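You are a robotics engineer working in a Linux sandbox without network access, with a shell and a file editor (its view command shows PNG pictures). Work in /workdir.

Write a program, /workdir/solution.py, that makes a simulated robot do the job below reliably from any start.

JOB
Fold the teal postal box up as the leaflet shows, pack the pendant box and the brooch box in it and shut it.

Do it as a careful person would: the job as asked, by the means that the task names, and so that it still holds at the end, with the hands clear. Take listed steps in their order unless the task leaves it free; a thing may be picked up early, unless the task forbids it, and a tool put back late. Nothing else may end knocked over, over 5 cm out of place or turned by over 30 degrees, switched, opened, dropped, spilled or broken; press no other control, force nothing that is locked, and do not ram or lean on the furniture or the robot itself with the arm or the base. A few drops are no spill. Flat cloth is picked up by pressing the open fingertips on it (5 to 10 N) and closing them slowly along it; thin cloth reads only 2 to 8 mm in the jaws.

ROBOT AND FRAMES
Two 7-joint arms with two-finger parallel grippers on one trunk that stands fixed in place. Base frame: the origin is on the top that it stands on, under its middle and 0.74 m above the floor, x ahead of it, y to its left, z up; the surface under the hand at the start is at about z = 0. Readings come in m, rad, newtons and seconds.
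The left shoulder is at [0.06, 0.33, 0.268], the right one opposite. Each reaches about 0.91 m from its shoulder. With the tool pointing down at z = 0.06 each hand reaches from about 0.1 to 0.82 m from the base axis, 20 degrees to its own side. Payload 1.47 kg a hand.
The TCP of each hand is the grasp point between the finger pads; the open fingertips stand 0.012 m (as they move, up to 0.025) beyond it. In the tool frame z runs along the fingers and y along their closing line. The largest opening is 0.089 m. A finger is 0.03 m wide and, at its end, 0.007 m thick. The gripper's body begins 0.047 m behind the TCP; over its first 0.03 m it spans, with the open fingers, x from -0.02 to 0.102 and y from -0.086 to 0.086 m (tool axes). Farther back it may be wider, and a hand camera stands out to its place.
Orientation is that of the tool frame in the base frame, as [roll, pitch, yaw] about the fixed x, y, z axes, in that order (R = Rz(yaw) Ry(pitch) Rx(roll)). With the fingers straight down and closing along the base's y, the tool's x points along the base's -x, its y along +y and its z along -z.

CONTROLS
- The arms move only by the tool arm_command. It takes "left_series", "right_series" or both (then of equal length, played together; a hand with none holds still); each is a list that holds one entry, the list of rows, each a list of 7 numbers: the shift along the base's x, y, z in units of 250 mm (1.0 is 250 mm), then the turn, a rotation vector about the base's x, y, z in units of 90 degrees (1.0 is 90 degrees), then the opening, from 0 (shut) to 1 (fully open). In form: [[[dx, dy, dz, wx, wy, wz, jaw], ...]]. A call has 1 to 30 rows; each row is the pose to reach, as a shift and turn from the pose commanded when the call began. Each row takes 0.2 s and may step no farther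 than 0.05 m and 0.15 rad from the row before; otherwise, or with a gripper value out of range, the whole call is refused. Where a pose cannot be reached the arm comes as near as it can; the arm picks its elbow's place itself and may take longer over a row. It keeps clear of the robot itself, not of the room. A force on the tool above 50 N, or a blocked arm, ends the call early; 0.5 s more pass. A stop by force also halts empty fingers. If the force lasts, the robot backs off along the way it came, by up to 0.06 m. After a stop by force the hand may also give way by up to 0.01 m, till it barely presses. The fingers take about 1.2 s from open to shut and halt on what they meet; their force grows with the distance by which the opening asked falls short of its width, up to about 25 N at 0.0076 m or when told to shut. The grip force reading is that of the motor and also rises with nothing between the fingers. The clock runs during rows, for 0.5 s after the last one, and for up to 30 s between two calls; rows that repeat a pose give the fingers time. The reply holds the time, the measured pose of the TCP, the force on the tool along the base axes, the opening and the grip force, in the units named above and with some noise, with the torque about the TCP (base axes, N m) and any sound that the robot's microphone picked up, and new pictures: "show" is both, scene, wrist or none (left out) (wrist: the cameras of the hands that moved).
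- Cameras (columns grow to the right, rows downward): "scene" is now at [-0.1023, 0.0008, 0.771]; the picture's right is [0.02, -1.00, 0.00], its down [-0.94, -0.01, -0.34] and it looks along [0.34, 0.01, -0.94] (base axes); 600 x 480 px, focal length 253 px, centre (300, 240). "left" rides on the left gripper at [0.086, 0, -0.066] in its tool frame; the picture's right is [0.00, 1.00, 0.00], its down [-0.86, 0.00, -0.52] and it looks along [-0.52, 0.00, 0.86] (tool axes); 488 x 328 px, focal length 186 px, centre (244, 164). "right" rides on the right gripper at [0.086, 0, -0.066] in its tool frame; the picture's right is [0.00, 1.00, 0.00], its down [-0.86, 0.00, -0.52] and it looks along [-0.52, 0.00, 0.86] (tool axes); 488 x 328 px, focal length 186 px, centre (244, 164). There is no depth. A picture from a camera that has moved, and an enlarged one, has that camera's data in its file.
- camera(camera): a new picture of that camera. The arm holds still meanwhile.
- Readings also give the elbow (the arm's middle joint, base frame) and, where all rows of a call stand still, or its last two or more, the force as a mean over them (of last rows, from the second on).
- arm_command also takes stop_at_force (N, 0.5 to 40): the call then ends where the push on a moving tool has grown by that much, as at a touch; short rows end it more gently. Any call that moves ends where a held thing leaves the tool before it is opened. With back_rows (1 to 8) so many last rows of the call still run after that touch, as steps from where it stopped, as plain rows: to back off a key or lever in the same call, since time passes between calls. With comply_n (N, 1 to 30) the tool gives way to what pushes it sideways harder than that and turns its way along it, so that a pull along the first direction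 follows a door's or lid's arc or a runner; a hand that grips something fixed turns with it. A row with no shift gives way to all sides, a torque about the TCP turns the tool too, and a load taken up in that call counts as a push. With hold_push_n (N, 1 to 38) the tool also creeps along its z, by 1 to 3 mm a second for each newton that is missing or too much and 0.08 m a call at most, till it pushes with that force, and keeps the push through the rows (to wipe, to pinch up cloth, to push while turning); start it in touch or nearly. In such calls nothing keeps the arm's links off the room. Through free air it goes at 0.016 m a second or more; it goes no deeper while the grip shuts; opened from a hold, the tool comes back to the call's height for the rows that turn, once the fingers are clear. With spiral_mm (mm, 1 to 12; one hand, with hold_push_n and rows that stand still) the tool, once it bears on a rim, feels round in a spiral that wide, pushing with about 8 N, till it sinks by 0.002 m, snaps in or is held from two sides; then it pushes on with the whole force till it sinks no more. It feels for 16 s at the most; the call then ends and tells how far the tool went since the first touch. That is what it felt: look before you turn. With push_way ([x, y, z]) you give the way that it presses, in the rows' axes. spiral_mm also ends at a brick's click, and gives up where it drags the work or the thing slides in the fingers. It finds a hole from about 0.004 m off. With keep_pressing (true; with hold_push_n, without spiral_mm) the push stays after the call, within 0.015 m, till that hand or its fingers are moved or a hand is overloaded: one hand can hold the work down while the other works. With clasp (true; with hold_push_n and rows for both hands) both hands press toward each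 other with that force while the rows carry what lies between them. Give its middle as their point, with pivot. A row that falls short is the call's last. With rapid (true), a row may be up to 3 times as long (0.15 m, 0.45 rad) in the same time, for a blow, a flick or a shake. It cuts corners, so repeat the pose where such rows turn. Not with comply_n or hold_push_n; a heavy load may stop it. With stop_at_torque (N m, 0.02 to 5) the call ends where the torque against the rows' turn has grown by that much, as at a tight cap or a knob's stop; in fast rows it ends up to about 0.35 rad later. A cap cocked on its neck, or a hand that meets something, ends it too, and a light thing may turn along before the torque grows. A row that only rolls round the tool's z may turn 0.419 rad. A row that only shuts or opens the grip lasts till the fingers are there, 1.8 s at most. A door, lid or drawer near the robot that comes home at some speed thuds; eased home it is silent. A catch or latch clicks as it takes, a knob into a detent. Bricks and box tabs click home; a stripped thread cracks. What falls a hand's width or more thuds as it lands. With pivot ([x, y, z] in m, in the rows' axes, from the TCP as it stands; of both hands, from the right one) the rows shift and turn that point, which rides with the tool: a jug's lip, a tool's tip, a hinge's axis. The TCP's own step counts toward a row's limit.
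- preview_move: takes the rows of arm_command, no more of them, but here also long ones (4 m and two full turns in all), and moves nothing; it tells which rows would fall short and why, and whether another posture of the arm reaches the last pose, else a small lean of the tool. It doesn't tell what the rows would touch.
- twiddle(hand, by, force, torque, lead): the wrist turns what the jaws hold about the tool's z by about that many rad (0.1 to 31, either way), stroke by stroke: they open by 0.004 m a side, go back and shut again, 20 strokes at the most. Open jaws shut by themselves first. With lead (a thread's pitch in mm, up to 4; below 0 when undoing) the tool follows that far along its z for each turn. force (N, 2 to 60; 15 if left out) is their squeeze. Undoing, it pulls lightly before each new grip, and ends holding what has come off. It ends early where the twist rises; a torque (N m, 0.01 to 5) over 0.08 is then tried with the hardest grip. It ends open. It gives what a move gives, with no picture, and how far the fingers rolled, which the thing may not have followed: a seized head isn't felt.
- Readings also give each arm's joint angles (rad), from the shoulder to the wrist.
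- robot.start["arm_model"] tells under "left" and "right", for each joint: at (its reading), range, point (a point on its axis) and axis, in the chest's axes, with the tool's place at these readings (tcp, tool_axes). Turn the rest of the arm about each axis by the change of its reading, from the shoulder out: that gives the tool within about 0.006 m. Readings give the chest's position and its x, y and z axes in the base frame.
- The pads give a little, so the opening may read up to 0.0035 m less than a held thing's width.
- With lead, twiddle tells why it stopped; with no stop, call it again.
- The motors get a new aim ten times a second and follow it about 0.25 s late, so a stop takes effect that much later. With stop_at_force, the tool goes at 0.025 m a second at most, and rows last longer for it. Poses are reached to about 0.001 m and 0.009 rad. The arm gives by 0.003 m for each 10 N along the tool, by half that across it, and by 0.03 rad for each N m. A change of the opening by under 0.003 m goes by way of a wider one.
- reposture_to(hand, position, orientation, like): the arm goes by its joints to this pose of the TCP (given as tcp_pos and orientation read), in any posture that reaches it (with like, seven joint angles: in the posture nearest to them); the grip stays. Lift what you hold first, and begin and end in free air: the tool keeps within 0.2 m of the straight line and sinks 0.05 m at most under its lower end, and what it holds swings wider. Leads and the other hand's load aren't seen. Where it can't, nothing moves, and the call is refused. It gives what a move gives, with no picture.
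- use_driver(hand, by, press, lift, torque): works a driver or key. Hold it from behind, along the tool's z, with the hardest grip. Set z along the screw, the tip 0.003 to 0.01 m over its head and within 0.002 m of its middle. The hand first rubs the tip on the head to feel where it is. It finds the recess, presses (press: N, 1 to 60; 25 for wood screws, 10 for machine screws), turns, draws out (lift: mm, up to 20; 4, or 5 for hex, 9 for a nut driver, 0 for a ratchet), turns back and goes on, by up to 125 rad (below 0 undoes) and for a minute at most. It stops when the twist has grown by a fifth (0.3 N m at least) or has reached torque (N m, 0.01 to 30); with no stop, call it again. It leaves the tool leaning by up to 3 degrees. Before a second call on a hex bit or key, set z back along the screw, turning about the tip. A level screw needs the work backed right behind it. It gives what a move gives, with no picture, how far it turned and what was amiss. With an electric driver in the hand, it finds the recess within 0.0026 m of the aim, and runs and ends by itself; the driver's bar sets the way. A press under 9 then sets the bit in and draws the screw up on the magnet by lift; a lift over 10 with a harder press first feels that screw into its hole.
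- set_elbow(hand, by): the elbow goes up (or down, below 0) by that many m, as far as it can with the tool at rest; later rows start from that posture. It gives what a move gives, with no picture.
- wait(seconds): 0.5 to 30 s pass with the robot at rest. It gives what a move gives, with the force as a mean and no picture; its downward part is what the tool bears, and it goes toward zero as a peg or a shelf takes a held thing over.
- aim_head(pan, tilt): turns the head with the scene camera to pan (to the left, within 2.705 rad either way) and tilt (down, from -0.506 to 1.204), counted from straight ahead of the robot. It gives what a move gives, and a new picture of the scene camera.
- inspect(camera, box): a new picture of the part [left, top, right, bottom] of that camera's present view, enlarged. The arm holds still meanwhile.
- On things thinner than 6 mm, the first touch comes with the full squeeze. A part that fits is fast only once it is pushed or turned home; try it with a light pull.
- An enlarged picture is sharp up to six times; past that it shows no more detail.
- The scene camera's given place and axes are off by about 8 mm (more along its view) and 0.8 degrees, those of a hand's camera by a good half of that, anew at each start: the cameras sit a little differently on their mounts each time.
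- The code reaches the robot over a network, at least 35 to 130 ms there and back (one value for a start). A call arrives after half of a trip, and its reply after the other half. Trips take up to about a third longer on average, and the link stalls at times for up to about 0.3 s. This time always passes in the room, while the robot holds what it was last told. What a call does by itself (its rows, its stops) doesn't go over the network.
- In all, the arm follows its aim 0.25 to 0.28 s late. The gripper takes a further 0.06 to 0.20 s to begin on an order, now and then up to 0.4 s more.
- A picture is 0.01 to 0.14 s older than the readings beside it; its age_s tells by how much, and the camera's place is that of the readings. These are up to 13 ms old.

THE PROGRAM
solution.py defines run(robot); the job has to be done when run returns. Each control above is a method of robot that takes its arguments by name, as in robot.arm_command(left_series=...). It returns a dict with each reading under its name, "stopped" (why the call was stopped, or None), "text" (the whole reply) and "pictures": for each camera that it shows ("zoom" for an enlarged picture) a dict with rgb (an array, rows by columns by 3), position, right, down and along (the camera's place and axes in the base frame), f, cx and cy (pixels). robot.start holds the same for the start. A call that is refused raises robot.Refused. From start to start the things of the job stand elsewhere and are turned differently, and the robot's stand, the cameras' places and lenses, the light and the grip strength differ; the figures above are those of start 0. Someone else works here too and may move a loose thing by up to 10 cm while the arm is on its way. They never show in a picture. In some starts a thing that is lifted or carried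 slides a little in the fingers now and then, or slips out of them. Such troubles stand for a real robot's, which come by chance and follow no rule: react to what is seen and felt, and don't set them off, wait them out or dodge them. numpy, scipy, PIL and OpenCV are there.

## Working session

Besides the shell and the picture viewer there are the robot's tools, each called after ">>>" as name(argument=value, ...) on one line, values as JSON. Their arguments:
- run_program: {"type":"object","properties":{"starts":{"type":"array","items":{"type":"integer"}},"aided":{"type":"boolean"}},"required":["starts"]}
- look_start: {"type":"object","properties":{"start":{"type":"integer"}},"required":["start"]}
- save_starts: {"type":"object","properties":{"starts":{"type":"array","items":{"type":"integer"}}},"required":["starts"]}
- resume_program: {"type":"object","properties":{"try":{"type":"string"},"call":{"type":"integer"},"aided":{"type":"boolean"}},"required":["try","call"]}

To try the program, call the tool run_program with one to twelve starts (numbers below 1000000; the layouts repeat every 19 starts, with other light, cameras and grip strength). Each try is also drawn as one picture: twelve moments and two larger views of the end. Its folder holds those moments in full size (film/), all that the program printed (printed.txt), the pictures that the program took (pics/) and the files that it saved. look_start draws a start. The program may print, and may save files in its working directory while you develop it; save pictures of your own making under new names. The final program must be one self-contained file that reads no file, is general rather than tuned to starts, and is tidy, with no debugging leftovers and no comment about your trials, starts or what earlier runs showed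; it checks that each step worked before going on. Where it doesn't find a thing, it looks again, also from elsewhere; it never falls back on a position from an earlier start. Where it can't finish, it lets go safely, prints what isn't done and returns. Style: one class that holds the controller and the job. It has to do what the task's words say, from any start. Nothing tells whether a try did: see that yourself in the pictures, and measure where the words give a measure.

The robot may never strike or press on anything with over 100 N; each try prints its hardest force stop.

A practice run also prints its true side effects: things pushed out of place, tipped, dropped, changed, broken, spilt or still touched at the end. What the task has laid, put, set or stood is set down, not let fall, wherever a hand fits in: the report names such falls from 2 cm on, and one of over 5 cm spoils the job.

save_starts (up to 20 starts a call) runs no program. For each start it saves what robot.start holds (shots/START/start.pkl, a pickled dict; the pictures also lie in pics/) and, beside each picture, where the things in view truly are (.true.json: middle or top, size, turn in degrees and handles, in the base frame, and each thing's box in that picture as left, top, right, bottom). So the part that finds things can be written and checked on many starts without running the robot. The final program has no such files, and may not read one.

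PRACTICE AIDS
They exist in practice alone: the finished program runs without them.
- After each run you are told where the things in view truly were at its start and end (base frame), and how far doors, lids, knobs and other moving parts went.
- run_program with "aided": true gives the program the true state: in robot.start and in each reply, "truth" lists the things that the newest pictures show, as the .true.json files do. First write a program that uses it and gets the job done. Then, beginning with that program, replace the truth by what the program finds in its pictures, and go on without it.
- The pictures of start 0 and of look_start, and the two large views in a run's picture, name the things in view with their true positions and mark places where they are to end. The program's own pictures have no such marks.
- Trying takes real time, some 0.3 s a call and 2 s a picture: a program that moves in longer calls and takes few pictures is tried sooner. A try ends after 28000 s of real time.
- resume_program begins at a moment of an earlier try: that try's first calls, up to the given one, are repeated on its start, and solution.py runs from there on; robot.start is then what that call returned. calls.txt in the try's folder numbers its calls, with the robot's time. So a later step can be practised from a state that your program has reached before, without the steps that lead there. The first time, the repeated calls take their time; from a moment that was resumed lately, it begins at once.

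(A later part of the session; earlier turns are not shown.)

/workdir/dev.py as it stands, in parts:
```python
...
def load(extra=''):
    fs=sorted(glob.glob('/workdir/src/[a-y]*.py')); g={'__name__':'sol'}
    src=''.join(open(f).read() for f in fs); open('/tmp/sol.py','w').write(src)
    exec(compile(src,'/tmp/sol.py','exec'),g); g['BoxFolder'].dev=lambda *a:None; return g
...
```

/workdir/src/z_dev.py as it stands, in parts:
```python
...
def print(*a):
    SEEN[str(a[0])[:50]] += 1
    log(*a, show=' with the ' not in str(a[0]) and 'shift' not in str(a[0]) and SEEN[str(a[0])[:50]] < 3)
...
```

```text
truly, parts that move: teal postal box left front ear turns from 90 (shut) to 0 (open) degrees: -0 at the start, -8.4 to 160.9 on the way, 89.6 at the end; teal postal box right front ear turns from 90 (shut) to 0 (open) degrees: -0 at the start, -7.4 to 162.3 on the way, 89.6 at the end; teal postal box inner wall turns from 90 (shut) to 0 (open) degrees: -0 at the start, -0 to 109.2 on the way, 97.2 at the end; teal postal box wall top turns from 90 (shut) to 0 (open) degrees: -0 at the start, -0.1 to 97.9 on the way, 81.8 at the end; teal postal box front wall turns from 90 (shut) to 0 (open) degrees: -0 at the start, -0 to 90.6 on the way, 89.4 at the end; teal postal box right side turns from 90 (shut) to 0 (open) degrees: 0 at the start, 0 to 138 on the way, 89.5 at the end; teal postal box left side turns from 90 (shut) to 0 (open) degrees: 0 at the start, 0 to 138.5 on the way, 89.5 at the end; teal postal box right back ear turns from 90 (shut) to 0 (open) degrees: 0 at the start, -7.4 to 169 on the way, 89.4 at the end
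fold the right side with the left hand
fold the left side with the left hand
fold the left side with the left hand
fold the left front ear with the left hand
fold the right front ear with the right hand
fold the right back ear with the left hand
fold the left back ear with the right hand
fold the left side with the left hand
curl the front wall with the left hand
lock the front wall with the left hand
fold the back wall with the left hand
fold the left wing with the left hand
fold the right wing with the right hand
fold the flap with the left hand
set the body down with the left hand
pack the pendant box with the left hand
pack the brooch box with the left hand
shut the lid with the left hand
The postal box is folded, packed and shut.

start 503: the program ran to its end; ended at 1477 s after 778 calls; force stops 0; side effects: none; picture: runs/089_start503/film.png
truly, at the start (base frame, m): teal postal box middle [0.099, 0.163, 0.002], turned -114.0 degrees; pendant box middle [0.216, 0.43, 0.009], turned -101.0 degrees; teal postal box inside top [0.101, 0.163, 0.003], turned -114.0 degrees; brooch box middle [0.092, -0.136, 0.009], turned 133.0 degrees; postal box leaflet middle [0.5, 0.141, 0.133], turned -83.0 degrees; teal postal box lid flap middle [0.323, 0.064, 0.002], turned to 0.0 degrees (shut 90.0, open 0.0); teal postal box left lid wing middle [0.295, 0.184, 0.002], turned to 0.0 degrees (shut 90.0, open 0.0); teal postal box lid middle [0.253, 0.095, 0.002], turned to -0.0 degrees (shut 90.0, open 0.0); teal postal box right lid wing middle [0.215, 0.004, 0.002], turned to 0.0 degrees (shut 90.0, open 0.0); teal postal box left back ear middle [0.222, 0.228, 0.002], turned to 0.0 degrees (shut 90.0, open 0.0); teal postal box back wall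 middle [0.178, 0.128, 0.002], turned to -0.0 degrees (shut 90.0, open 0.0); teal postal box right back ear middle [0.133, 0.029, 0.002], turned to 0.0 degrees (shut 90.0, open 0.0); teal postal box left side middle [0.144, 0.263, 0.002], turned to 0.0 degrees (shut 90.0, open 0.0)
truly, at the end (base frame, m): teal postal box inside top [0.326, -0.193, 0.003], turned 45.0 degrees; teal postal box wall top middle [0.371, -0.237, 0.047], turned to 81.8 degrees (shut 90.0, open 0.0); teal postal box lid middle [0.322, -0.189, 0.045], turned to 93.9 degrees (shut 90.0, open 0.0); teal postal box lid flap middle [0.365, -0.231, 0.026], turned to 85.6 degrees (shut 90.0, open 0.0); teal postal box inner wall middle [0.368, -0.234, 0.025], turned to 97.3 degrees (shut 90.0, open 0.0); teal postal box front wall middle [0.373, -0.239, 0.024], turned to 89.4 degrees (shut 90.0, open 0.0); teal postal box left side middle [0.266, -0.256, 0.024], turned to 89.7 degrees (shut 90.0, open 0.0); postal box leaflet middle [0.5, 0.141, 0.133], turned -83.0 degrees; teal postal box back wall middle [0.281, -0.148, 0.024], turned to 87.3 degrees (shut 90.0, open 0.0); teal postal box right lid wing middle [0.38, -0.133, 0.029], turned to 93.9 degrees (shut 90.0, open 0.0); teal postal box right side middle [0.388, -0.132, 0.024], turned to 89.4 degrees (shut 90.0, open 0.0)
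truly, parts that move: teal postal box lid flap turns from 90 (shut) to 0 (open) degrees: 0 at the start, 0 to 95.9 on the way, 85.6 at the end; teal postal box left lid wing turns from 90 (shut) to 0 (open) degrees: 0 at the start, 0 to 169 on the way, 93.6 at the end; teal postal box lid turns from 90 (shut) to 0 (open) degrees: -0 at the start, -0.3 to 93.9 on the way, 93.9 at the end; teal postal box right lid wing turns from 90 (shut) to 0 (open) degrees: 0 at the start, 0 to 170.3 on the way, 93.9 at the end; teal postal box left back ear turns from 90 (shut) to 0 (open) degrees: 0 at the start, -8.6 to 168.7 on the way, 89.4 at the end; teal postal box back wall turns from 90 (shut) to 0 (open) degrees: -0 at the start, -1.5 to 90.6 on the way, 87.3 at the end; teal postal box right back ear turns from 90 (shut) to 0 (open) degrees: 0 at the start, -6.1 to 167.8 on the way, 89.4 at the end; teal postal box left side turns from 90 (shut) to 0 (open) degrees: 0 at the start, 0 to 138.6 on the way, 89.7 at the end
fold the left side with the left hand
fold the right side with the left hand
fold the left front ear with the left hand
fold the left back ear with the right hand
fold the right back ear with the left hand
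  setback: the left hand was stopped: out of reach, approached as far as the arm can: row 6 (row 6: the arm would meet the other arm; short by 0.007 m and 0.0 rad)
fold the right front ear with the right hand
fold the right back ear with the left hand
fold the right side with the right hand
fold the left side with the left hand
curl the front wall with the right hand
lock the front wall with the right hand
fold the back wall with the right hand
fold the right wing with the left hand
fold the left wing with the right hand
fold the flap with the left hand
set the body down with the right hand
pack the pendant box with the left hand
pack the brooch box with the left hand
shut the lid with the left hand
The postal box is folded, packed and shut.

start 504: the program ran to its end; ended at 1266 s after 696 calls; force stops 0; side effects: none; picture: runs/089_start504/film.png
truly, at the start (base frame, m): teal postal box middle [0.179, -0.018, 0.002], turned 76.0 degrees; pendant box middle [0.135, -0.214, 0.009], turned -114.0 degrees; teal postal box inside top [0.177, -0.017, 0.003], turned 76.0 degrees; brooch box middle [0.196, 0.263, 0.009], turned 97.0 degrees; teal postal box inner wall middle [0.313, -0.05, 0.002], turned to -0.0 degrees (shut 90.0, open 0.0); teal postal box wall top middle [0.288, -0.044, 0.002], turned to -0.0 degrees (shut 90.0, open 0.0); teal postal box left front ear middle [0.24, -0.145, 0.002], turned to -0.0 degrees (shut 90.0, open 0.0); teal postal box front wall middle [0.263, -0.038, 0.002], turned to -0.0 degrees (shut 90.0, open 0.0); teal postal box right front ear middle [0.291, 0.067, 0.002], turned to -0.0 degrees (shut 90.0, open 0.0); teal postal box left side middle [0.153, -0.124, 0.002], turned to 0.0 degrees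 (shut 90.0, open 0.0); teal postal box right side middle [0.204, 0.088, 0.002], turned to 0.0 degrees (shut 90.0, open 0.0); teal postal box left back ear middle [0.069, -0.103, 0.002], turned to 0.0 degrees (shut 90.0, open 0.0); teal postal box back wall middle [0.094, 0.003, 0.002], turned to -0.0 degrees (shut 90.0, open 0.0); teal postal box right back ear middle [0.121, 0.108, 0.002], turned to 0.0 degrees (shut 90.0, open 0.0)
truly, at the end (base frame, m): teal postal box middle [0.252, 0.237, 0.002], turned 166.0 degrees; teal postal box inside top [0.251, 0.235, 0.003], turned 166.0 degrees; teal postal box wall top middle [0.267, 0.296, 0.047], turned to 83.3 degrees (shut 90.0, open 0.0); teal postal box lid middle [0.25, 0.23, 0.044], turned to 94.7 degrees (shut 90.0, open 0.0); teal postal box inner wall middle [0.266, 0.292, 0.025], turned to 95.7 degrees (shut 90.0, open 0.0); teal postal box front wall middle [0.268, 0.299, 0.024], turned to 89.4 degrees (shut 90.0, open 0.0); teal postal box left side middle [0.336, 0.215, 0.024], turned to 89.6 degrees (shut 90.0, open 0.0); teal postal box back wall middle [0.235, 0.174, 0.024], turned to 87.3 degrees (shut 90.0, open 0.0); teal postal box right side middle [0.168, 0.258, 0.024], turned to 89.6 degrees (shut 90.0, open 0.0)
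truly, parts that move: teal postal box inner wall turns from 90 (shut) to 0 (open) degrees: -0 at the start, -0 to 108.7 on the way, 95.7 at the end; teal postal box wall top turns from 90 (shut) to 0 (open) degrees: -0 at the start, -0 to 98.2 on the way, 83.3 at the end; teal postal box left front ear turns from 90 (shut) to 0 (open) degrees: -0 at the start, -6.3 to 156.7 on the way, 89.6 at the end; teal postal box front wall turns from 90 (shut) to 0 (open) degrees: -0 at the start, -0 to 90.6 on the way, 89.4 at the end; teal postal box right front ear turns from 90 (shut) to 0 (open) degrees: -0 at the start, -9.3 to 161 on the way, 89.6 at the end; teal postal box left side turns from 90 (shut) to 0 (open) degrees: 0 at the start, 0 to 137.5 on the way, 89.6 at the end; teal postal box right side turns from 90 (shut) to 0 (open) degrees: 0 at the start, 0 to 138.9 on the way, 89.6 at the end; teal postal box left back ear turns from 90 (shut) to 0 (open) degrees: 0 at the start, -6.3 to 167.5 on the way, 89.4 at the end
fold the right side with the left hand
fold the left side with the right hand
fold the left front ear with the right hand
fold the right front ear with the left hand
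fold the left back ear with the right hand
fold the right back ear with the right hand
fold the left side with the left hand
fold the right side with the right hand
curl the front wall with the left hand
lock the front wall with the left hand
fold the back wall with the left hand
fold the left wing with the right hand
fold the right wing with the left hand
fold the flap with the right hand
set the body down with the left hand
pack the pendant box with the right hand
pack the brooch box with the right hand
shut the lid with the right hand
The postal box is folded, packed and shut.

start 505: the program ran to its end; ended at 1246 s after 684 calls; force stops 0; side effects: none; picture: runs/089_start505/film.png
truly, at the start (base frame, m): teal postal box middle [0.256, 0.156, 0.002], turned -14.0 degrees; pendant box middle [0.187, -0.265, 0.009], turned 161.0 degrees; teal postal box inside top [0.257, 0.158, 0.003], turned -14.0 degrees; brooch box middle [0.012, 0.202, 0.009], turned 109.0 degrees; teal postal box lid flap middle [0.318, 0.394, 0.002], turned to 0.0 degrees (shut 90.0, open 0.0); teal postal box right lid wing middle [0.395, 0.297, 0.002], turned to 0.0 degrees (shut 90.0, open 0.0); teal postal box lid middle [0.298, 0.319, 0.002], turned to -0.0 degrees (shut 90.0, open 0.0); teal postal box right back ear middle [0.383, 0.213, 0.002], turned to 0.0 degrees (shut 90.0, open 0.0); teal postal box back wall middle [0.278, 0.24, 0.002], turned to -0.0 degrees (shut 90.0, open 0.0); teal postal box left lid wing middle [0.204, 0.346, 0.002], turned to 0.0 degrees (shut 90.0, open 0.0); teal postal box right front ear middle [0.34, 0.043, 0.002], turned to -0.0 degrees (shut 90.0, open 0.0); teal postal box right side middle [0.362, 0.129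, 0.002], turned to -0.0 degrees (shut 90.0, open 0.0); teal postal box left back ear middle [0.172, 0.267, 0.002], turned to 0.0 degrees (shut 90.0, open 0.0); teal postal box front wall middle [0.235, 0.072, 0.002], turned to -0.0 degrees (shut 90.0, open 0.0); teal postal box wall top middle [0.228, 0.047, 0.002], turned to -0.0 degrees (shut 90.0, open 0.0); teal postal box inner wall middle [0.222, 0.022, 0.002], turned to -0.0 degrees (shut 90.0, open 0.0)
truly, at the end (base frame, m): teal postal box middle [0.285, -0.079, 0.002], turned 7.0 degrees; teal postal box inside top [0.285, -0.078, 0.003], turned 7.0 degrees; teal postal box wall top middle [0.293, -0.14, 0.047], turned to 84.6 degrees (shut 90.0, open 0.0); teal postal box front wall middle [0.293, -0.143, 0.024], turned to 89.4 degrees (shut 90.0, open 0.0); teal postal box inner wall middle [0.292, -0.136, 0.025], turned to 94.5 degrees (shut 90.0, open 0.0); teal postal box lid flap middle [0.292, -0.132, 0.024], turned to 84.8 degrees (shut 90.0, open 0.0); teal postal box lid middle [0.285, -0.072, 0.044], turned to 94.7 degrees (shut 90.0, open 0.0); teal postal box right lid wing middle [0.365, -0.065, 0.028], turned to 93.8 degrees (shut 90.0, open 0.0); teal postal box right side middle [0.371, -0.069, 0.024], turned to 89.8 degrees (shut 90.0, open 0.0); teal postal box left side middle [0.199, -0.09, 0.024], turned to 89.5 degrees (shut 90.0, open 0.0); teal postal box back wall middle [0.278, -0.015, 0.024], turned to 87.3 degrees (shut 90.0, open 0.0)
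truly, parts that move: teal postal box lid flap turns from 90 (shut) to 0 (open) degrees: 0 at the start, 0 to 96 on the way, 84.8 at the end; teal postal box right lid wing turns from 90 (shut) to 0 (open) degrees: 0 at the start, 0 to 170 on the way, 93.8 at the end; teal postal box lid turns from 90 (shut) to 0 (open) degrees: -0 at the start, -0.1 to 94.8 on the way, 94.7 at the end; teal postal box right back ear turns from 90 (shut) to 0 (open) degrees: 0 at the start, -6.6 to 169.1 on the way, 89.4 at the end; teal postal box back wall turns from 90 (shut) to 0 (open) degrees: -0 at the start, -0.2 to 90.6 on the way, 87.3 at the end; teal postal box left lid wing turns from 90 (shut) to 0 (open) degrees: 0 at the start, 0 to 170.3 on the way, 93.6 at the end; teal postal box right front ear turns from 90 (shut) to 0 (open) degrees: -0 at the start, -6.7 to 158.9 on the way, 89.6 at the end; teal postal box right side turns from 90 (shut) to 0 (open) degrees: -0 at the start, -0 to 137.6 on the way, 89.8 at the end
fold the left side with the right hand
fold the left side with the right hand
fold the right side with the left hand
fold the left front ear with the left hand
fold the left back ear with the left hand
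fold the right front ear with the right hand
fold the right back ear with the right hand
fold the left side with the left hand
fold the right side with the left hand
curl the front wall with the right hand
lock the front wall with the right hand
fold the back wall with the right hand
fold the flap with the left hand
fold the left wing with the right hand
fold the right wing with the right hand
set the body down with the left hand
pack the pendant box with the left hand
pack the brooch box with the left hand
shut the lid with the left hand
The postal box is folded, packed and shut.

start 506: the program ran to its end; ended at 1101 s after 611 calls; force stops 0; side effects: none; picture: runs/089_start506/film.png
truly, at the start (base frame, m): teal postal box middle [0.191, -0.025, 0.002], turned 78.0 degrees; pendant box middle [0.259, -0.233, 0.009], turned -169.0 degrees; teal postal box inside top [0.19, -0.025, 0.003], turned 78.0 degrees; brooch box middle [0.243, 0.183, 0.009], turned 29.0 degrees; teal postal box right front ear middle [0.301, 0.064, 0.002], turned to -0.0 degrees (shut 90.0, open 0.0); teal postal box right side middle [0.213, 0.082, 0.002], turned to 0.0 degrees (shut 90.0, open 0.0); teal postal box left front ear middle [0.257, -0.15, 0.002], turned to -0.0 degrees (shut 90.0, open 0.0); teal postal box inner wall middle [0.327, -0.053, 0.002], turned to -0.0 degrees (shut 90.0, open 0.0); teal postal box wall top middle [0.302, -0.048, 0.002], turned to -0.0 degrees (shut 90.0, open 0.0); teal postal box front wall middle [0.276, -0.043, 0.002], turned to -0.0 degrees (shut 90.0, open 0.0); teal postal box right back ear middle [0.129, 0.099, 0.002], turned to 0.0 degrees (shut 90.0, open 0.0); teal postal box left side middle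 [0.169, -0.132, 0.002], turned to 0.0 degrees (shut 90.0, open 0.0); teal postal box back wall middle [0.106, -0.008, 0.002], turned to -0.0 degrees (shut 90.0, open 0.0)
truly, at the end (base frame, m): teal postal box middle [0.286, -0.054, 0.002], turned 7.0 degrees; teal postal box inside top [0.286, -0.052, 0.003], turned 7.0 degrees; teal postal box wall top middle [0.293, -0.114, 0.047], turned to 83.2 degrees (shut 90.0, open 0.0); teal postal box front wall middle [0.294, -0.118, 0.024], turned to 89.4 degrees (shut 90.0, open 0.0); teal postal box inner wall middle [0.293, -0.111, 0.025], turned to 95.9 degrees (shut 90.0, open 0.0); teal postal box lid flap middle [0.292, -0.106, 0.023], turned to 84.5 degrees (shut 90.0, open 0.0); teal postal box lid middle [0.285, -0.047, 0.044], turned to 95.1 degrees (shut 90.0, open 0.0); teal postal box right lid wing middle [0.366, -0.039, 0.027], turned to 93.1 degrees (shut 90.0, open 0.0); teal postal box right side middle [0.372, -0.043, 0.024], turned to 89.7 degrees (shut 90.0, open 0.0); teal postal box left side middle [0.2, -0.064, 0.024], turned to 89.6 degrees (shut 90.0, open 0.0); teal postal box back wall middle [0.278, 0.011, 0.024], turned to 87.4 degrees (shut 90.0, open 0.0)
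truly, parts that move: teal postal box right front ear turns from 90 (shut) to 0 (open) degrees: -0 at the start, -10.2 to 157.4 on the way, 89.6 at the end; teal postal box right side turns from 90 (shut) to 0 (open) degrees: 0 at the start, 0 to 139.3 on the way, 89.7 at the end; teal postal box left front ear turns from 90 (shut) to 0 (open) degrees: -0 at the start, -5 to 164.6 on the way, 89.6 at the end; teal postal box inner wall turns from 90 (shut) to 0 (open) degrees: -0 at the start, -0 to 108.1 on the way, 95.9 at the end; teal postal box wall top turns from 90 (shut) to 0 (open) degrees: -0 at the start, -0 to 98.8 on the way, 83.2 at the end; teal postal box front wall turns from 90 (shut) to 0 (open) degrees: -0 at the start, -0 to 90.7 on the way, 89.4 at the end; teal postal box right back ear turns from 90 (shut) to 0 (open) degrees: 0 at the start, -10.2 to 167.8 on the way, 89.4 at the end; teal postal box left side turns from 90 (shut) to 0 (open) degrees: 0 at the start, 0 to 136.9 on the way, 89.6 at the end
fold the right side with the left hand
fold the left side with the left hand
fold the left front ear with the left hand
fold the left back ear with the left hand
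fold the right front ear with the right hand
fold the right back ear with the left hand
fold the left side with the right hand
fold the right side with the left hand
curl the front wall with the right hand
lock the front wall with the right hand
fold the back wall with the right hand
fold the left wing with the left hand
fold the right wing with the right hand
fold the flap with the left hand
set the body down with the left hand
pack the pendant box with the left hand
pack the brooch box with the left hand
shut the lid with the left hand
The postal box is folded, packed and shut.

start 507: the program ran to its end; ended at 1296 s after 737 calls; force stops 0; side effects: none; picture: runs/089_start507/film.png
truly, at the start (base frame, m): teal postal box middle [0.193, -0.014, 0.002], turned 117.0 degrees; pendant box middle [0.266, -0.277, 0.009], turned 63.0 degrees; teal postal box inside top [0.192, -0.015, 0.003], turned 117.0 degrees; brooch box middle [0.085, 0.215, 0.009], turned -108.0 degrees; teal postal box inner wall middle [0.317, 0.048, 0.002], turned to -0.0 degrees (shut 90.0, open 0.0); teal postal box wall top middle [0.294, 0.036, 0.002], turned to -0.0 degrees (shut 90.0, open 0.0); teal postal box front wall middle [0.271, 0.025, 0.002], turned to -0.0 degrees (shut 90.0, open 0.0); teal postal box right front ear middle [0.224, 0.123, 0.002], turned to -0.0 degrees (shut 90.0, open 0.0); teal postal box left front ear middle [0.322, -0.072, 0.002], turned to -0.0 degrees (shut 90.0, open 0.0); teal postal box left side middle [0.242, -0.112, 0.002], turned to 0.0 degrees (shut 90.0, open 0.0); teal postal box right side middle [0.144, 0.083, 0.002], turned to 0.0 degrees (shut 90.0, open 0.0); teal postal box left back ear middle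 [0.165, -0.15, 0.002], turned to 0.0 degrees (shut 90.0, open 0.0); teal postal box left lid wing middle [0.085, -0.179, 0.002], turned to 0.0 degrees (shut 90.0, open 0.0)
truly, at the end (base frame, m): teal postal box middle [0.29, 0.064, 0.002], turned 176.0 degrees; teal postal box inside top [0.29, 0.063, 0.003], turned 176.0 degrees; teal postal box wall top middle [0.294, 0.125, 0.047], turned to 81.7 degrees (shut 90.0, open 0.0); teal postal box front wall middle [0.294, 0.128, 0.024], turned to 89.4 degrees (shut 90.0, open 0.0); teal postal box inner wall middle [0.294, 0.121, 0.025], turned to 97.3 degrees (shut 90.0, open 0.0); teal postal box lid middle [0.289, 0.057, 0.044], turned to 95.0 degrees (shut 90.0, open 0.0); teal postal box left lid wing middle [0.371, 0.054, 0.027], turned to 92.8 degrees (shut 90.0, open 0.0); teal postal box left side middle [0.376, 0.059, 0.024], turned to 89.6 degrees (shut 90.0, open 0.0); teal postal box right side middle [0.203, 0.07, 0.024], turned to 89.7 degrees (shut 90.0, open 0.0); teal postal box back wall middle [0.286, -0.001, 0.024], turned to 87.4 degrees (shut 90.0, open 0.0)
truly, parts that move: teal postal box inner wall turns from 90 (shut) to 0 (open) degrees: -0 at the start, -1.5 to 108.6 on the way, 97.3 at the end; teal postal box wall top turns from 90 (shut) to 0 (open) degrees: -0 at the start, -0 to 98 on the way, 81.7 at the end; teal postal box front wall turns from 90 (shut) to 0 (open) degrees: -0 at the start, -0.1 to 95.2 on the way, 89.4 at the end; teal postal box right front ear turns from 90 (shut) to 0 (open) degrees: -0 at the start, -7.2 to 162.9 on the way, 89.6 at the end; teal postal box left front ear turns from 90 (shut) to 0 (open) degrees: -0 at the start, -10.1 to 161.2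 on the way, 89.6 at the end; teal postal box left side turns from 90 (shut) to 0 (open) degrees: 0 at the start, 0 to 139.3 on the way, 89.6 at the end; teal postal box right side turns from 90 (shut) to 0 (open) degrees: 0 at the start, 0 to 137.9 on the way, 89.7 at the end; teal postal box left back ear turns from 90 (shut) to 0 (open) degrees: 0 at the start, -10.1 to 166.6 on the way, 89.4 at the end
  setback: the left hand was stopped: stopped in row 30 (left hand): the held thing left the tool; the commanded pose is now the measured one
fold the left side with the right hand
fold the right side with the left hand
fold the left front ear with the left hand
fold the left back ear with the right hand
fold the right front ear with the left hand
fold the right back ear with the left hand
fold the left side with the left hand
fold the right side with the left hand
curl the front wall with the left hand
  setback: the left hand was stopped: stopped in row 4 (left hand): the force on the tool changed by as much as was asked; the commanded pose now lies on the row's line, as far along as the tool got
curl the front wall with the left hand
lock the front wall with the left hand
  setback: the left hand was stopped: stopped in row 6 (left hand): the force on the tool changed by as much as was asked; the commanded pose now lies on the row's line, as far along as the tool got
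lock the front wall with the left hand
fold the back wall with the left hand
fold the left wing with the left hand
fold the right wing with the left hand
fold the flap with the right hand
set the body down with the right hand
pack the pendant box with the left hand
pack the brooch box with the left hand
shut the lid with the right hand
The postal box is folded, packed and shut.

start 508: the program ran to its end; ended at 1262 s after 695 calls; force stops 0; side effects: none; picture: runs/089_start508/film.png
truly, at the start (base frame, m): teal postal box middle [0.236, 0.261, 0.002], turned -154.0 degrees; pendant box middle [0.492, 0.265, 0.009], turned 66.0 degrees; teal postal box inside top [0.237, 0.259, 0.003], turned -154.0 degrees; brooch box middle [0.118, -0.009, 0.009], turned -78.0 degrees; postal box leaflet middle [0.516, -0.048, 0.133], turned -140.0 degrees; teal postal box left lid wing middle [0.401, 0.151, 0.002], turned to 0.0 degrees (shut 90.0, open 0.0); teal postal box lid flap middle [0.345, 0.041, 0.002], turned to 0.0 degrees (shut 90.0, open 0.0); teal postal box lid middle [0.311, 0.11, 0.002], turned to -0.0 degrees (shut 90.0, open 0.0); teal postal box left back ear middle [0.372, 0.232, 0.002], turned to 0.0 degrees (shut 90.0, open 0.0); teal postal box left front ear middle [0.294, 0.389, 0.002], turned to -0.0 degrees (shut 90.0, open 0.0); teal postal box back wall middle [0.275, 0.183, 0.002], turned to -0.0 degrees (shut 90.0, open 0.0); teal postal box left side middle [0.334, 0.309, 0.002], turned to 0.0 degrees (shut 90.0, open 0.0); teal postal box right lid wing middle [0.224, 0.064, 0.002], turned to 0.0 degrees (shut 90.0, open 0.0); teal postal box front wall middle [0.197, 0.338, 0.002], turned to -0.0 degrees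 (shut 90.0, open 0.0); teal postal box inner wall middle [0.175, 0.384, 0.002], turned to -0.0 degrees (shut 90.0, open 0.0); teal postal box right back ear middle [0.177, 0.135, 0.002], turned to 0.0 degrees (shut 90.0, open 0.0)
truly, at the end (base frame, m): teal postal box wall top middle [0.358, 0.266, 0.047], turned to 82.5 degrees (shut 90.0, open 0.0); teal postal box lid middle [0.414, 0.306, 0.045], turned to 94.1 degrees (shut 90.0, open 0.0); teal postal box inner wall middle [0.361, 0.269, 0.025], turned to 96.6 degrees (shut 90.0, open 0.0); teal postal box front wall middle [0.355, 0.265, 0.024], turned to 89.4 degrees (shut 90.0, open 0.0); teal postal box left lid wing middle [0.365, 0.371, 0.028], turned to 93.8 degrees (shut 90.0, open 0.0); teal postal box left side middle [0.358, 0.373, 0.024], turned to 89.4 degrees (shut 90.0, open 0.0); teal postal box right side middle [0.458, 0.231, 0.024], turned to 89.7 degrees (shut 90.0, open 0.0); teal postal box back wall middle [0.461, 0.34, 0.024], turned to 87.3 degrees (shut 90.0, open 0.0); postal box leaflet middle [0.516, -0.048, 0.133], turned -140.0 degrees
truly, parts that move: teal postal box left lid wing turns from 90 (shut) to 0 (open) degrees: 0 at the start, 0 to 170 on the way, 93.8 at the end; teal postal box lid flap turns from 90 (shut) to 0 (open) degrees: 0 at the start, 0 to 99.3 on the way, 85.5 at the end; teal postal box lid turns from 90 (shut) to 0 (open) degrees: -0 at the start, -0.3 to 94.2 on the way, 94.1 at the end; teal postal box left back ear turns from 90 (shut) to 0 (open) degrees: 0 at the start, -6.4 to 167.2 on the way, 89.4 at the end; teal postal box left front ear turns from 90 (shut) to 0 (open) degrees: -0 at the start, -6.4 to 162.8 on the way, 89.6 at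 the end; teal postal box back wall turns from 90 (shut) to 0 (open) degrees: -0 at the start, -0.1 to 90.6 on the way, 87.3 at the end; teal postal box left side turns from 90 (shut) to 0 (open) degrees: 0 at the start, 0 to 137.5 on the way, 89.4 at the end; teal postal box right lid wing turns from 90 (shut) to 0 (open) degrees: 0 at the start, 0 to 170.4 on the way, 93.9 at the end
fold the left side with the left hand
fold the left side with the left hand
fold the right side with the left hand
fold the left front ear with the left hand
fold the left back ear with the right hand
fold the right front ear with the left hand
fold the right back ear with the left hand
fold the left side with the left hand
fold the right side with the left hand
curl the front wall with the left hand
lock the front wall with the left hand
fold the back wall with the left hand
fold the left wing with the right hand
fold the right wing with the left hand
fold the flap with the right hand
set the body down with the left hand
pack the pendant box with the left hand
pack the brooch box with the left hand
shut the lid with the left hand
The postal box is folded, packed and shut.

start 510: the program ran to its end; ended at 1235 s after 660 calls; force stops 0; side effects: none; picture: runs/089_start510/film.png
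truly, at the start (base frame, m): teal postal box middle [0.16, 0.007, 0.002], turned -86.0 degrees; pendant box middle [0.159, 0.235, 0.009], turned 171.0 degrees; teal postal box inside top [0.161, 0.008, 0.003], turned -86.0 degrees; brooch box middle [0.346, -0.213, 0.009], turned 143.0 degrees; postal box leaflet middle [0.549, 0.012, 0.133], turned -100.0 degrees; teal postal box right lid wing middle [0.337, -0.079, 0.002], turned to 0.0 degrees (shut 90.0, open 0.0); teal postal box lid flap middle [0.404, 0.025, 0.002], turned to 0.0 degrees (shut 90.0, open 0.0); teal postal box right back ear middle [0.253, -0.095, 0.002], turned to 0.0 degrees (shut 90.0, open 0.0); teal postal box left lid wing middle [0.323, 0.118, 0.002], turned to 0.0 degrees (shut 90.0, open 0.0); teal postal box lid middle [0.327, 0.02, 0.002], turned to -0.0 degrees (shut 90.0, open 0.0); teal postal box left back ear middle [0.238, 0.122, 0.002], turned to 0.0 degrees (shut 90.0, open 0.0); teal postal box back wall middle [0.246, 0.014, 0.002], turned to -0.0 degrees (shut 90.0, open 0.0); teal postal box right side middle [0.167, -0.101, 0.002], turned to 0.0 degrees (shut 90.0, open 0.0); teal postal box left side middle [0.152, 0.116, 0.002], turned to 0.0 degrees (shut 90.0, open 0.0); teal postal box left front ear middle [0.063, 0.11, 0.002], turned to -0.0 degrees (shut 90.0, open 0.0); teal postal box right front ear middle [0.078, -0.108, 0.002], turned to -0.0 degrees (shut 90.0, open 0.0)
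truly, at the end (base frame, m): teal postal box middle [0.285, -0.095, 0.002], turned 175.0 degrees; teal postal box inside top [0.285, -0.096, 0.003], turned 175.0 degrees; teal postal box back wall middle [0.28, -0.159, 0.024], turned to 87.3 degrees (shut 90.0, open 0.0); teal postal box lid middle [0.285, -0.102, 0.044], turned to 94.8 degrees (shut 90.0, open 0.0); teal postal box left lid wing middle [0.366, -0.107, 0.028], turned to 93.5 degrees (shut 90.0, open 0.0); teal postal box left side middle [0.372, -0.102, 0.024], turned to 89.6 degrees (shut 90.0, open 0.0); teal postal box wall top middle [0.291, -0.034, 0.047], turned to 82.0 degrees (shut 90.0, open 0.0); teal postal box right side middle [0.199, -0.087, 0.024], turned to 89.7 degrees (shut 90.0, open 0.0); teal postal box lid flap middle [0.29, -0.042, 0.024], turned to 84.8 degrees (shut 90.0, open 0.0); teal postal box inner wall middle [0.291, -0.038, 0.025], turned to 97.1 degrees (shut 90.0, open 0.0); teal postal box front wall middle [0.291, -0.03, 0.024], turned to 89.4 degrees (shut 90.0, open 0.0); postal box leaflet middle [0.549, 0.012, 0.133], turned -100.0 degrees
truly, parts that move: teal postal box right lid wing turns from 90 (shut) to 0 (open) degrees: 0 at the start, 0 to 170 on the way, 93.8 at the end; teal postal box lid flap turns from 90 (shut) to 0 (open) degrees: 0 at the start, 0 to 98.7 on the way, 84.8 at the end; teal postal box right back ear turns from 90 (shut) to 0 (open) degrees: 0 at the start, -11.5 to 168.4 on the way, 89.4 at the end; teal postal box left lid wing turns from 90 (shut) to 0 (open) degrees: 0 at the start, 0 to 170.4 on the way, 93.5 at the end; teal postal box lid turns from 90 (shut) to 0 (open) degrees: -0 at the start, -0.1 to 94.9 on the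 way, 94.8 at the end; teal postal box left back ear turns from 90 (shut) to 0 (open) degrees: 0 at the start, -5.6 to 163.3 on the way, 89.4 at the end; teal postal box back wall turns from 90 (shut) to 0 (open) degrees: -0 at the start, -0.1 to 90.6 on the way, 87.3 at the end; teal postal box right side turns from 90 (shut) to 0 (open) degrees: 0 at the start, 0 to 139.9 on the way, 89.7 at the end
fold the right side with the right hand
fold the left side with the left hand
fold the left front ear with the left hand
fold the left back ear with the left hand
fold the right front ear with the right hand
fold the right back ear with the right hand
fold the left side with the left hand
fold the right side with the left hand
curl the front wall with the left hand
lock the front wall with the left hand
fold the back wall with the left hand
fold the flap with the right hand
fold the left wing with the right hand
fold the right wing with the left hand
set the body down with the left hand
pack the pendant box with the left hand
pack the brooch box with the left hand
shut the lid with the right hand
The postal box is folded, packed and shut.

start 511: the program ran to its end; ended at 1098 s after 619 calls; force stops 0; side effects: none; picture: runs/089_start511/film.png
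truly, at the start (base frame, m): teal postal box middle [0.237, 0.085, 0.002], turned 86.0 degrees; pendant box middle [0.043, -0.206, 0.009], turned 168.0 degrees; teal postal box inside top [0.235, 0.085, 0.003], turned 86.0 degrees; brooch box middle [0.2, 0.361, 0.009], turned 67.0 degrees; teal postal box inner wall middle [0.375, 0.077, 0.002], turned to -0.0 degrees (shut 90.0, open 0.0); teal postal box right front ear middle [0.333, 0.189, 0.002], turned to -0.0 degrees (shut 90.0, open 0.0); teal postal box wall top middle [0.349, 0.078, 0.002], turned to -0.0 degrees (shut 90.0, open 0.0); teal postal box front wall middle [0.323, 0.08, 0.002], turned to -0.0 degrees (shut 90.0, open 0.0); teal postal box left front ear middle [0.319, -0.029, 0.002], turned to -0.0 degrees (shut 90.0, open 0.0); teal postal box right side middle [0.244, 0.194, 0.002], turned to 0.0 degrees (shut 90.0, open 0.0); teal postal box right back ear middle [0.158, 0.199, 0.002], turned to 0.0 degrees (shut 90.0, open 0.0); teal postal box left side middle [0.23, -0.024, 0.002], turned to 0.0 degrees (shut 90.0, open 0.0); teal postal box back wall middle [0.15, 0.091, 0.002], turned to -0.0 degrees (shut 90.0, open 0.0); teal postal box right lid wing middle [0.072, 0.194, 0.002], turned to 0.0 degrees (shut 90.0, open 0.0)
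truly, at the end (base frame, m): teal postal box inside top [0.311, 0.11, 0.003], turned 8.0 degrees; teal postal box wall top middle [0.319, 0.047, 0.047], turned to 82.0 degrees (shut 90.0, open 0.0); teal postal box back wall middle [0.302, 0.172, 0.024], turned to 87.3 degrees (shut 90.0, open 0.0); teal postal box lid middle [0.31, 0.115, 0.045], turned to 94.6 degrees (shut 90.0, open 0.0); teal postal box front wall middle [0.319, 0.044, 0.024], turned to 89.4 degrees (shut 90.0, open 0.0); teal postal box inner wall middle [0.318, 0.051, 0.025], turned to 97.0 degrees (shut 90.0, open 0.0); teal postal box right lid wing middle [0.39, 0.123, 0.028], turned to 94.1 degrees (shut 90.0, open 0.0); teal postal box lid flap middle [0.318, 0.056, 0.024], turned to 85.0 degrees (shut 90.0, open 0.0); teal postal box right side middle [0.397, 0.119, 0.024], turned to 89.7 degrees (shut 90.0, open 0.0); teal postal box left side middle [0.225, 0.096, 0.024], turned to 89.6 degrees (shut 90.0, open 0.0)
truly, parts that move: teal postal box inner wall turns from 90 (shut) to 0 (open) degrees: -0 at the start, -0 to 107.6 on the way, 97 at the end; teal postal box right front ear turns from 90 (shut) to 0 (open) degrees: -0 at the start, -8.7 to 161.7 on the way, 89.6 at the end; teal postal box wall top turns from 90 (shut) to 0 (open) degrees: -0 at the start, -0 to 97.6 on the way, 82 at the end; teal postal box front wall turns from 90 (shut) to 0 (open) degrees: -0 at the start, -0 to 90.6 on the way, 89.4 at the end; teal postal box left front ear turns from 90 (shut) to 0 (open) degrees: -0 at the start, -7.1 to 160.6 on the way, 89.6 at the end; teal postal box right side turns from 90 (shut) to 0 (open) degrees: 0 at the start, 0 to 138.6 on the way, 89.7 at the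 end; teal postal box right back ear turns from 90 (shut) to 0 (open) degrees: 0 at the start, -8.7 to 168.8 on the way, 89.4 at the end; teal postal box left side turns from 90 (shut) to 0 (open) degrees: 0 at the start, 0 to 137.9 on the way, 89.6 at the end
fold the left side with the right hand
fold the right side with the left hand
fold the left front ear with the right hand
fold the left back ear with the right hand
fold the right front ear with the left hand
fold the right back ear with the left hand
fold the left side with the left hand
curl the front wall with the right hand
lock the front wall with the right hand
fold the back wall with the right hand
fold the flap with the left hand
fold the left wing with the right hand
fold the right wing with the left hand
set the body down with the left hand
pack the pendant box with the left hand
pack the brooch box with the left hand
shut the lid with the left hand
The postal box is folded, packed and shut.

start 512: the program ran to its end; ended at 1097 s after 625 calls; force stops 0; side effects: none; picture: runs/089_start512/film.png
truly, at the start (base frame, m): teal postal box middle [0.188, -0.045, 0.002], turned 101.0 degrees; pendant box middle [0.24, -0.261, 0.009], turned -153.0 degrees; teal postal box inside top [0.186, -0.045, 0.003], turned 101.0 degrees; brooch box middle [0.301, 0.28, 0.009], turned 22.0 degrees; teal postal box right front ear middle [0.255, 0.079, 0.002], turned to -0.0 degrees (shut 90.0, open 0.0); teal postal box inner wall middle [0.324, -0.018, 0.002], turned to -0.0 degrees (shut 90.0, open 0.0); teal postal box wall top middle [0.299, -0.023, 0.002], turned to -0.0 degrees (shut 90.0, open 0.0); teal postal box front wall middle [0.273, -0.028, 0.002], turned to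 -0.0 degrees (shut 90.0, open 0.0); teal postal box right side middle [0.167, 0.062, 0.002], turned to 0.0 degrees (shut 90.0, open 0.0); teal postal box left front ear middle [0.297, -0.135, 0.002], turned to -0.0 degrees (shut 90.0, open 0.0); teal postal box left side middle [0.209, -0.152, 0.002], turned to 0.0 degrees (shut 90.0, open 0.0); teal postal box right back ear middle [0.082, 0.045, 0.002], turned to 0.0 degrees (shut 90.0, open 0.0)
truly, at the end (base frame, m): teal postal box middle [0.316, 0.107, 0.002], turned -179.0 degrees; teal postal box inside top [0.316, 0.105, 0.003], turned -179.0 degrees; teal postal box wall top middle [0.315, 0.168, 0.047], turned to 86.5 degrees (shut 90.0, open 0.0); teal postal box front wall middle [0.315, 0.171, 0.024], turned to 89.3 degrees (shut 90.0, open 0.0); teal postal box inner wall middle [0.315, 0.164, 0.025], turned to 92.6 degrees (shut 90.0, open 0.0); teal postal box lid flap middle [0.315, 0.159, 0.026], turned to 85.6 degrees (shut 90.0, open 0.0); teal postal box lid middle [0.316, 0.099, 0.045], turned to 93.9 degrees (shut 90.0, open 0.0); teal postal box left side middle [0.403, 0.108, 0.024], turned to 89.4 degrees (shut 90.0, open 0.0); teal postal box right side middle [0.229, 0.105, 0.024], turned to 89.6 degrees (shut 90.0, open 0.0); teal postal box back wall middle [0.317, 0.041, 0.024], turned to 87.3 degrees (shut 90.0, open 0.0)
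truly, parts that move: teal postal box right front ear turns from 90 (shut) to 0 (open) degrees: -0 at the start, -8.8 to 160.4 on the way, 89.6 at the end; teal postal box inner wall turns from 90 (shut) to 0 (open) degrees: -0 at the start, -0 to 108 on the way, 92.6 at the end; teal postal box wall top turns from 90 (shut) to 0 (open) degrees: -0 at the start, -0 to 97.8 on the way, 86.5 at the end; teal postal box front wall turns from 90 (shut) to 0 (open) degrees: -0 at the start, -0 to 90.6 on the way, 89.3 at the end; teal postal box right side turns from 90 (shut) to 0 (open) degrees: 0 at the start, 0 to 138.7 on the way, 89.6 at the end; teal postal box left front ear turns from 90 (shut) to 0 (open) degrees: -0 at the start, -11.4 to 159.3 on the way, 89.6 at the end; teal postal box left side turns from 90 (shut) to 0 (open) degrees: 0 at the start, 0 to 139.9 on the way, 89.4 at the end; teal postal box right back ear turns from 90 (shut) to 0 (open) degrees: 0 at the start, -8.8 to 166.7 on the way, 89.4 at the end
fold the left side with the right hand
fold the right side with the left hand
fold the left front ear with the right hand
fold the right front ear with the left hand
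fold the left back ear with the right hand
fold the right back ear with the left hand
fold the left side with the left hand
fold the right side with the left hand
curl the front wall with the left hand
lock the front wall with the left hand
fold the back wall with the left hand
fold the left wing with the left hand
fold the flap with the right hand
fold the right wing with the left hand
set the body down with the right hand
pack the pendant box with the left hand
pack the brooch box with the left hand
shut the lid with the right hand
The postal box is folded, packed and shut.
```

```bash
cd /workdir; cmp solution.py old/final_089.py && echo same; ls runs/089_start500 runs/089_start500/film; ls runs/089_start500/pics | wc -l; ls runs/089_start500/pics | tail -12; head -5 runs/089_start500/calls.txt
```

```text
same
runs/089_start500:
calls.txt
film
film.png
pics
printed.txt
solution.py

runs/089_start500/film:
00_0s.png
01_227s.png
02_543s.png
03_768s.png
04_890s.png
05_1003s.png
06_1107s.png
07_1170s.png
08_1233s.png
09_1314s.png
10_1354s.png
11_1447s.png
530
824_scene.json
824_scene.png
825_left.json
825_left.png
826_right.json
826_right.png
842_scene.json
842_scene.png
843_left.json
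843_left.png
844_right.json
844_right.png
1 1.4 s aim_head
2 24.5 s reposture_to
3 26.6 s reposture_to
4 26.7 s camera
5 28.9 s reposture_to
```

View /workdir/runs/089_start507/film.png

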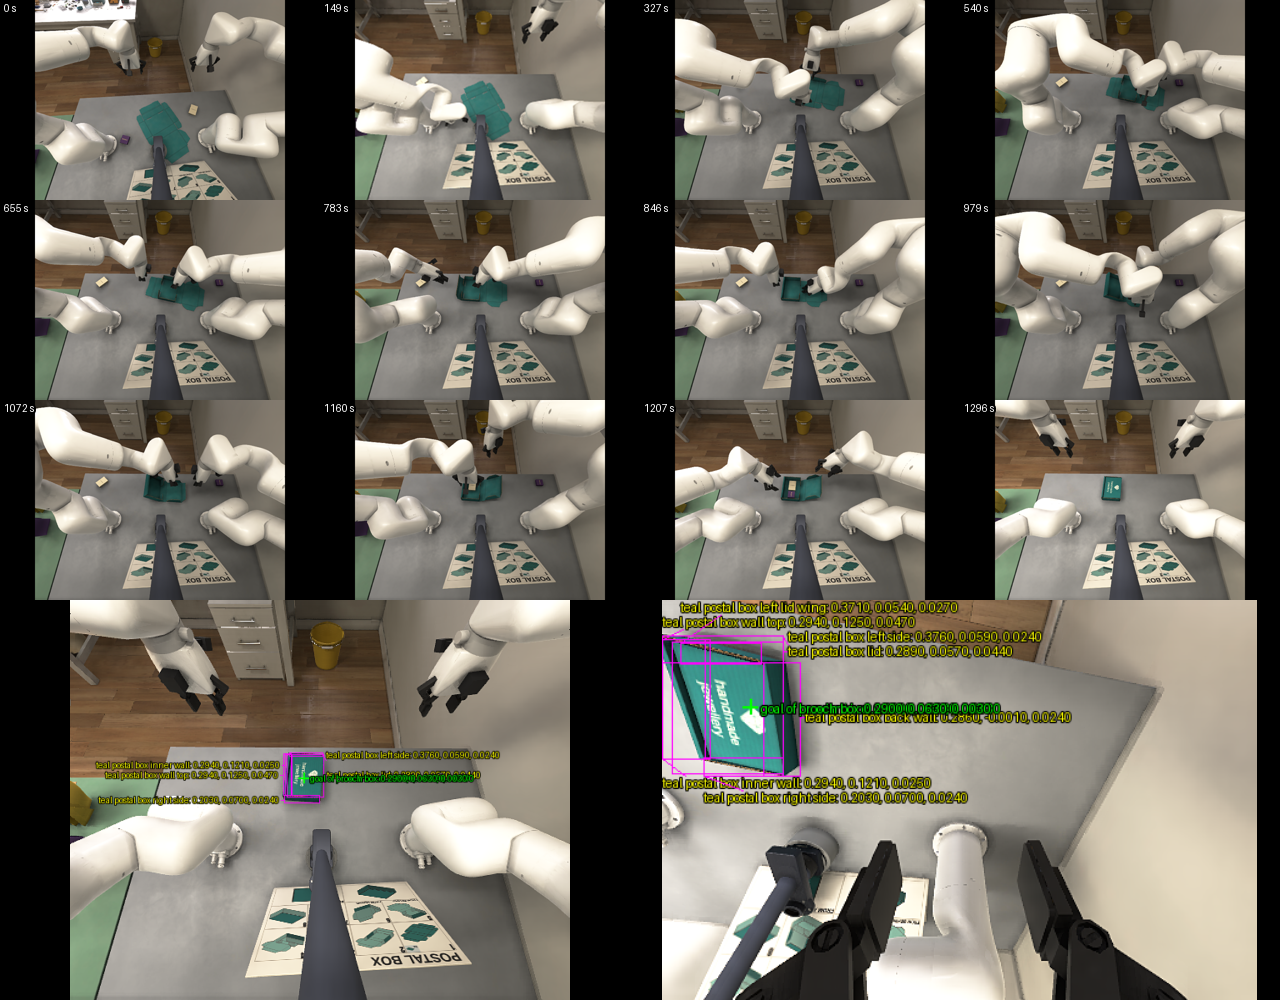

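```bash
cd /workdir && export OMP_NUM_THREADS=1 && cat > chk_end.py <<'EOF'
import sys, glob, json, re, os
import numpy as np, cv2
from PIL import Image, ImageDraw
runs = sorted(glob.glob(f'runs/{sys.argv[1]}_start*'))
print(json.load(open(sorted(glob.glob(runs[0]+'/pics/*scene.json'))[-1])))
for r in runs:
    print(r, [os.path.basename(p) for p in sorted(glob.glob(r+'/pics/*.png'))[-9:]])
EOF
python chk_end.py 089; tail -32 runs/089_start500/calls.txt
```

```text
{'position': [-0.1003, 0.0, 0.7723], 'right': [0.0012, -1.0, 0.0], 'down': [-0.9324, -0.0011, -0.3614], 'along': [0.3614, 0.0004, -0.9324], 'f': 293.1, 'cx': 300.0, 'cy': 240.0, 'age_s': 0.128}
runs/089_start500 ['811_scene.png', '812_left.png', '813_right.png', '824_scene.png', '825_left.png', '826_right.png', '842_scene.png', '843_left.png', '844_right.png']
runs/089_start501 ['723_scene.png', '724_left.png', '725_right.png', '734_scene.png', '735_left.png', '736_right.png', '748_scene.png', '749_left.png', '750_right.png']
runs/089_start502 ['722_scene.png', '723_left.png', '724_right.png', '733_scene.png', '734_left.png', '735_right.png', '747_scene.png', '748_left.png', '749_right.png']
runs/089_start503 ['773_scene.png', '774_left.png', '775_right.png', '785_scene.png', '786_left.png', '787_right.png', '799_scene.png', '800_left.png', '801_right.png']
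runs/089_start504 ['694_scene.png', '695_left.png', '696_right.png', '705_scene.png', '706_left.png', '707_right.png', '719_scene.png', '720_left.png', '721_right.png']
runs/089_start505 ['681_scene.png', '682_left.png', '683_right.png', '692_scene.png', '693_left.png', '694_right.png', '706_scene.png', '707_left.png', '708_right.png']
runs/089_start506 ['604_scene.png', '605_left.png', '606_right.png', '615_scene.png', '616_left.png', '617_right.png', '634_scene.png', '635_left.png', '636_right.png']
runs/089_start507 ['730_scene.png', '731_left.png', '732_right.png', '741_scene.png', '742_left.png', '743_right.png', '761_scene.png', '762_left.png', '763_right.png']
runs/089_start508 ['688_scene.png', '689_left.png', '690_right.png', '700_scene.png', '701_left.png', '702_right.png', '714_scene.png', '715_left.png', '716_right.png']
runs/089_start510 ['652_scene.png', '653_left.png', '654_right.png', '663_scene.png', '664_left.png', '665_right.png', '682_scene.png', '683_left.png', '684_right.png']
runs/089_start511 ['609_scene.png', '610_left.png', '611_right.png', '621_scene.png', '622_left.png', '623_right.png', '640_scene.png', '641_left.png', '642_right.png']
runs/089_start512 ['618_scene.png', '619_left.png', '620_right.png', '629_scene.png', '630_left.png', '631_right.png', '643_scene.png', '644_left.png', '645_right.png']
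789 1369.3 s arm_command
790 1370.5 s arm_command
791 1371.6 s arm_command
792 1372.8 s arm_command
793 1374.0 s arm_command
794 1375.3 s arm_command
795 1377.0 s arm_command
796 1378.4 s arm_command
797 1378.4 s camera
798 1378.6 s camera
799 1378.7 s camera
800 1381.8 s arm_command
801 1388.4 s arm_command
802 1393.3 s arm_command
803 1397.5 s arm_command
804 1399.7 s arm_command
805 1400.8 s wait
806 1404.8 s arm_command
807 1409.2 s arm_command
808 1415.7 s arm_command
809 1417.1 s arm_command
810 1432.7 s wait
811 1434.0 s arm_command
812 1435.2 s arm_command
813 1436.5 s arm_command
814 1439.8 s arm_command
815 1439.8 s camera
816 1440.0 s camera
817 1440.1 s camera
818 1444.5 s reposture_to
819 1445.8 s reposture_to
820 1447.1 s reposture_to
```

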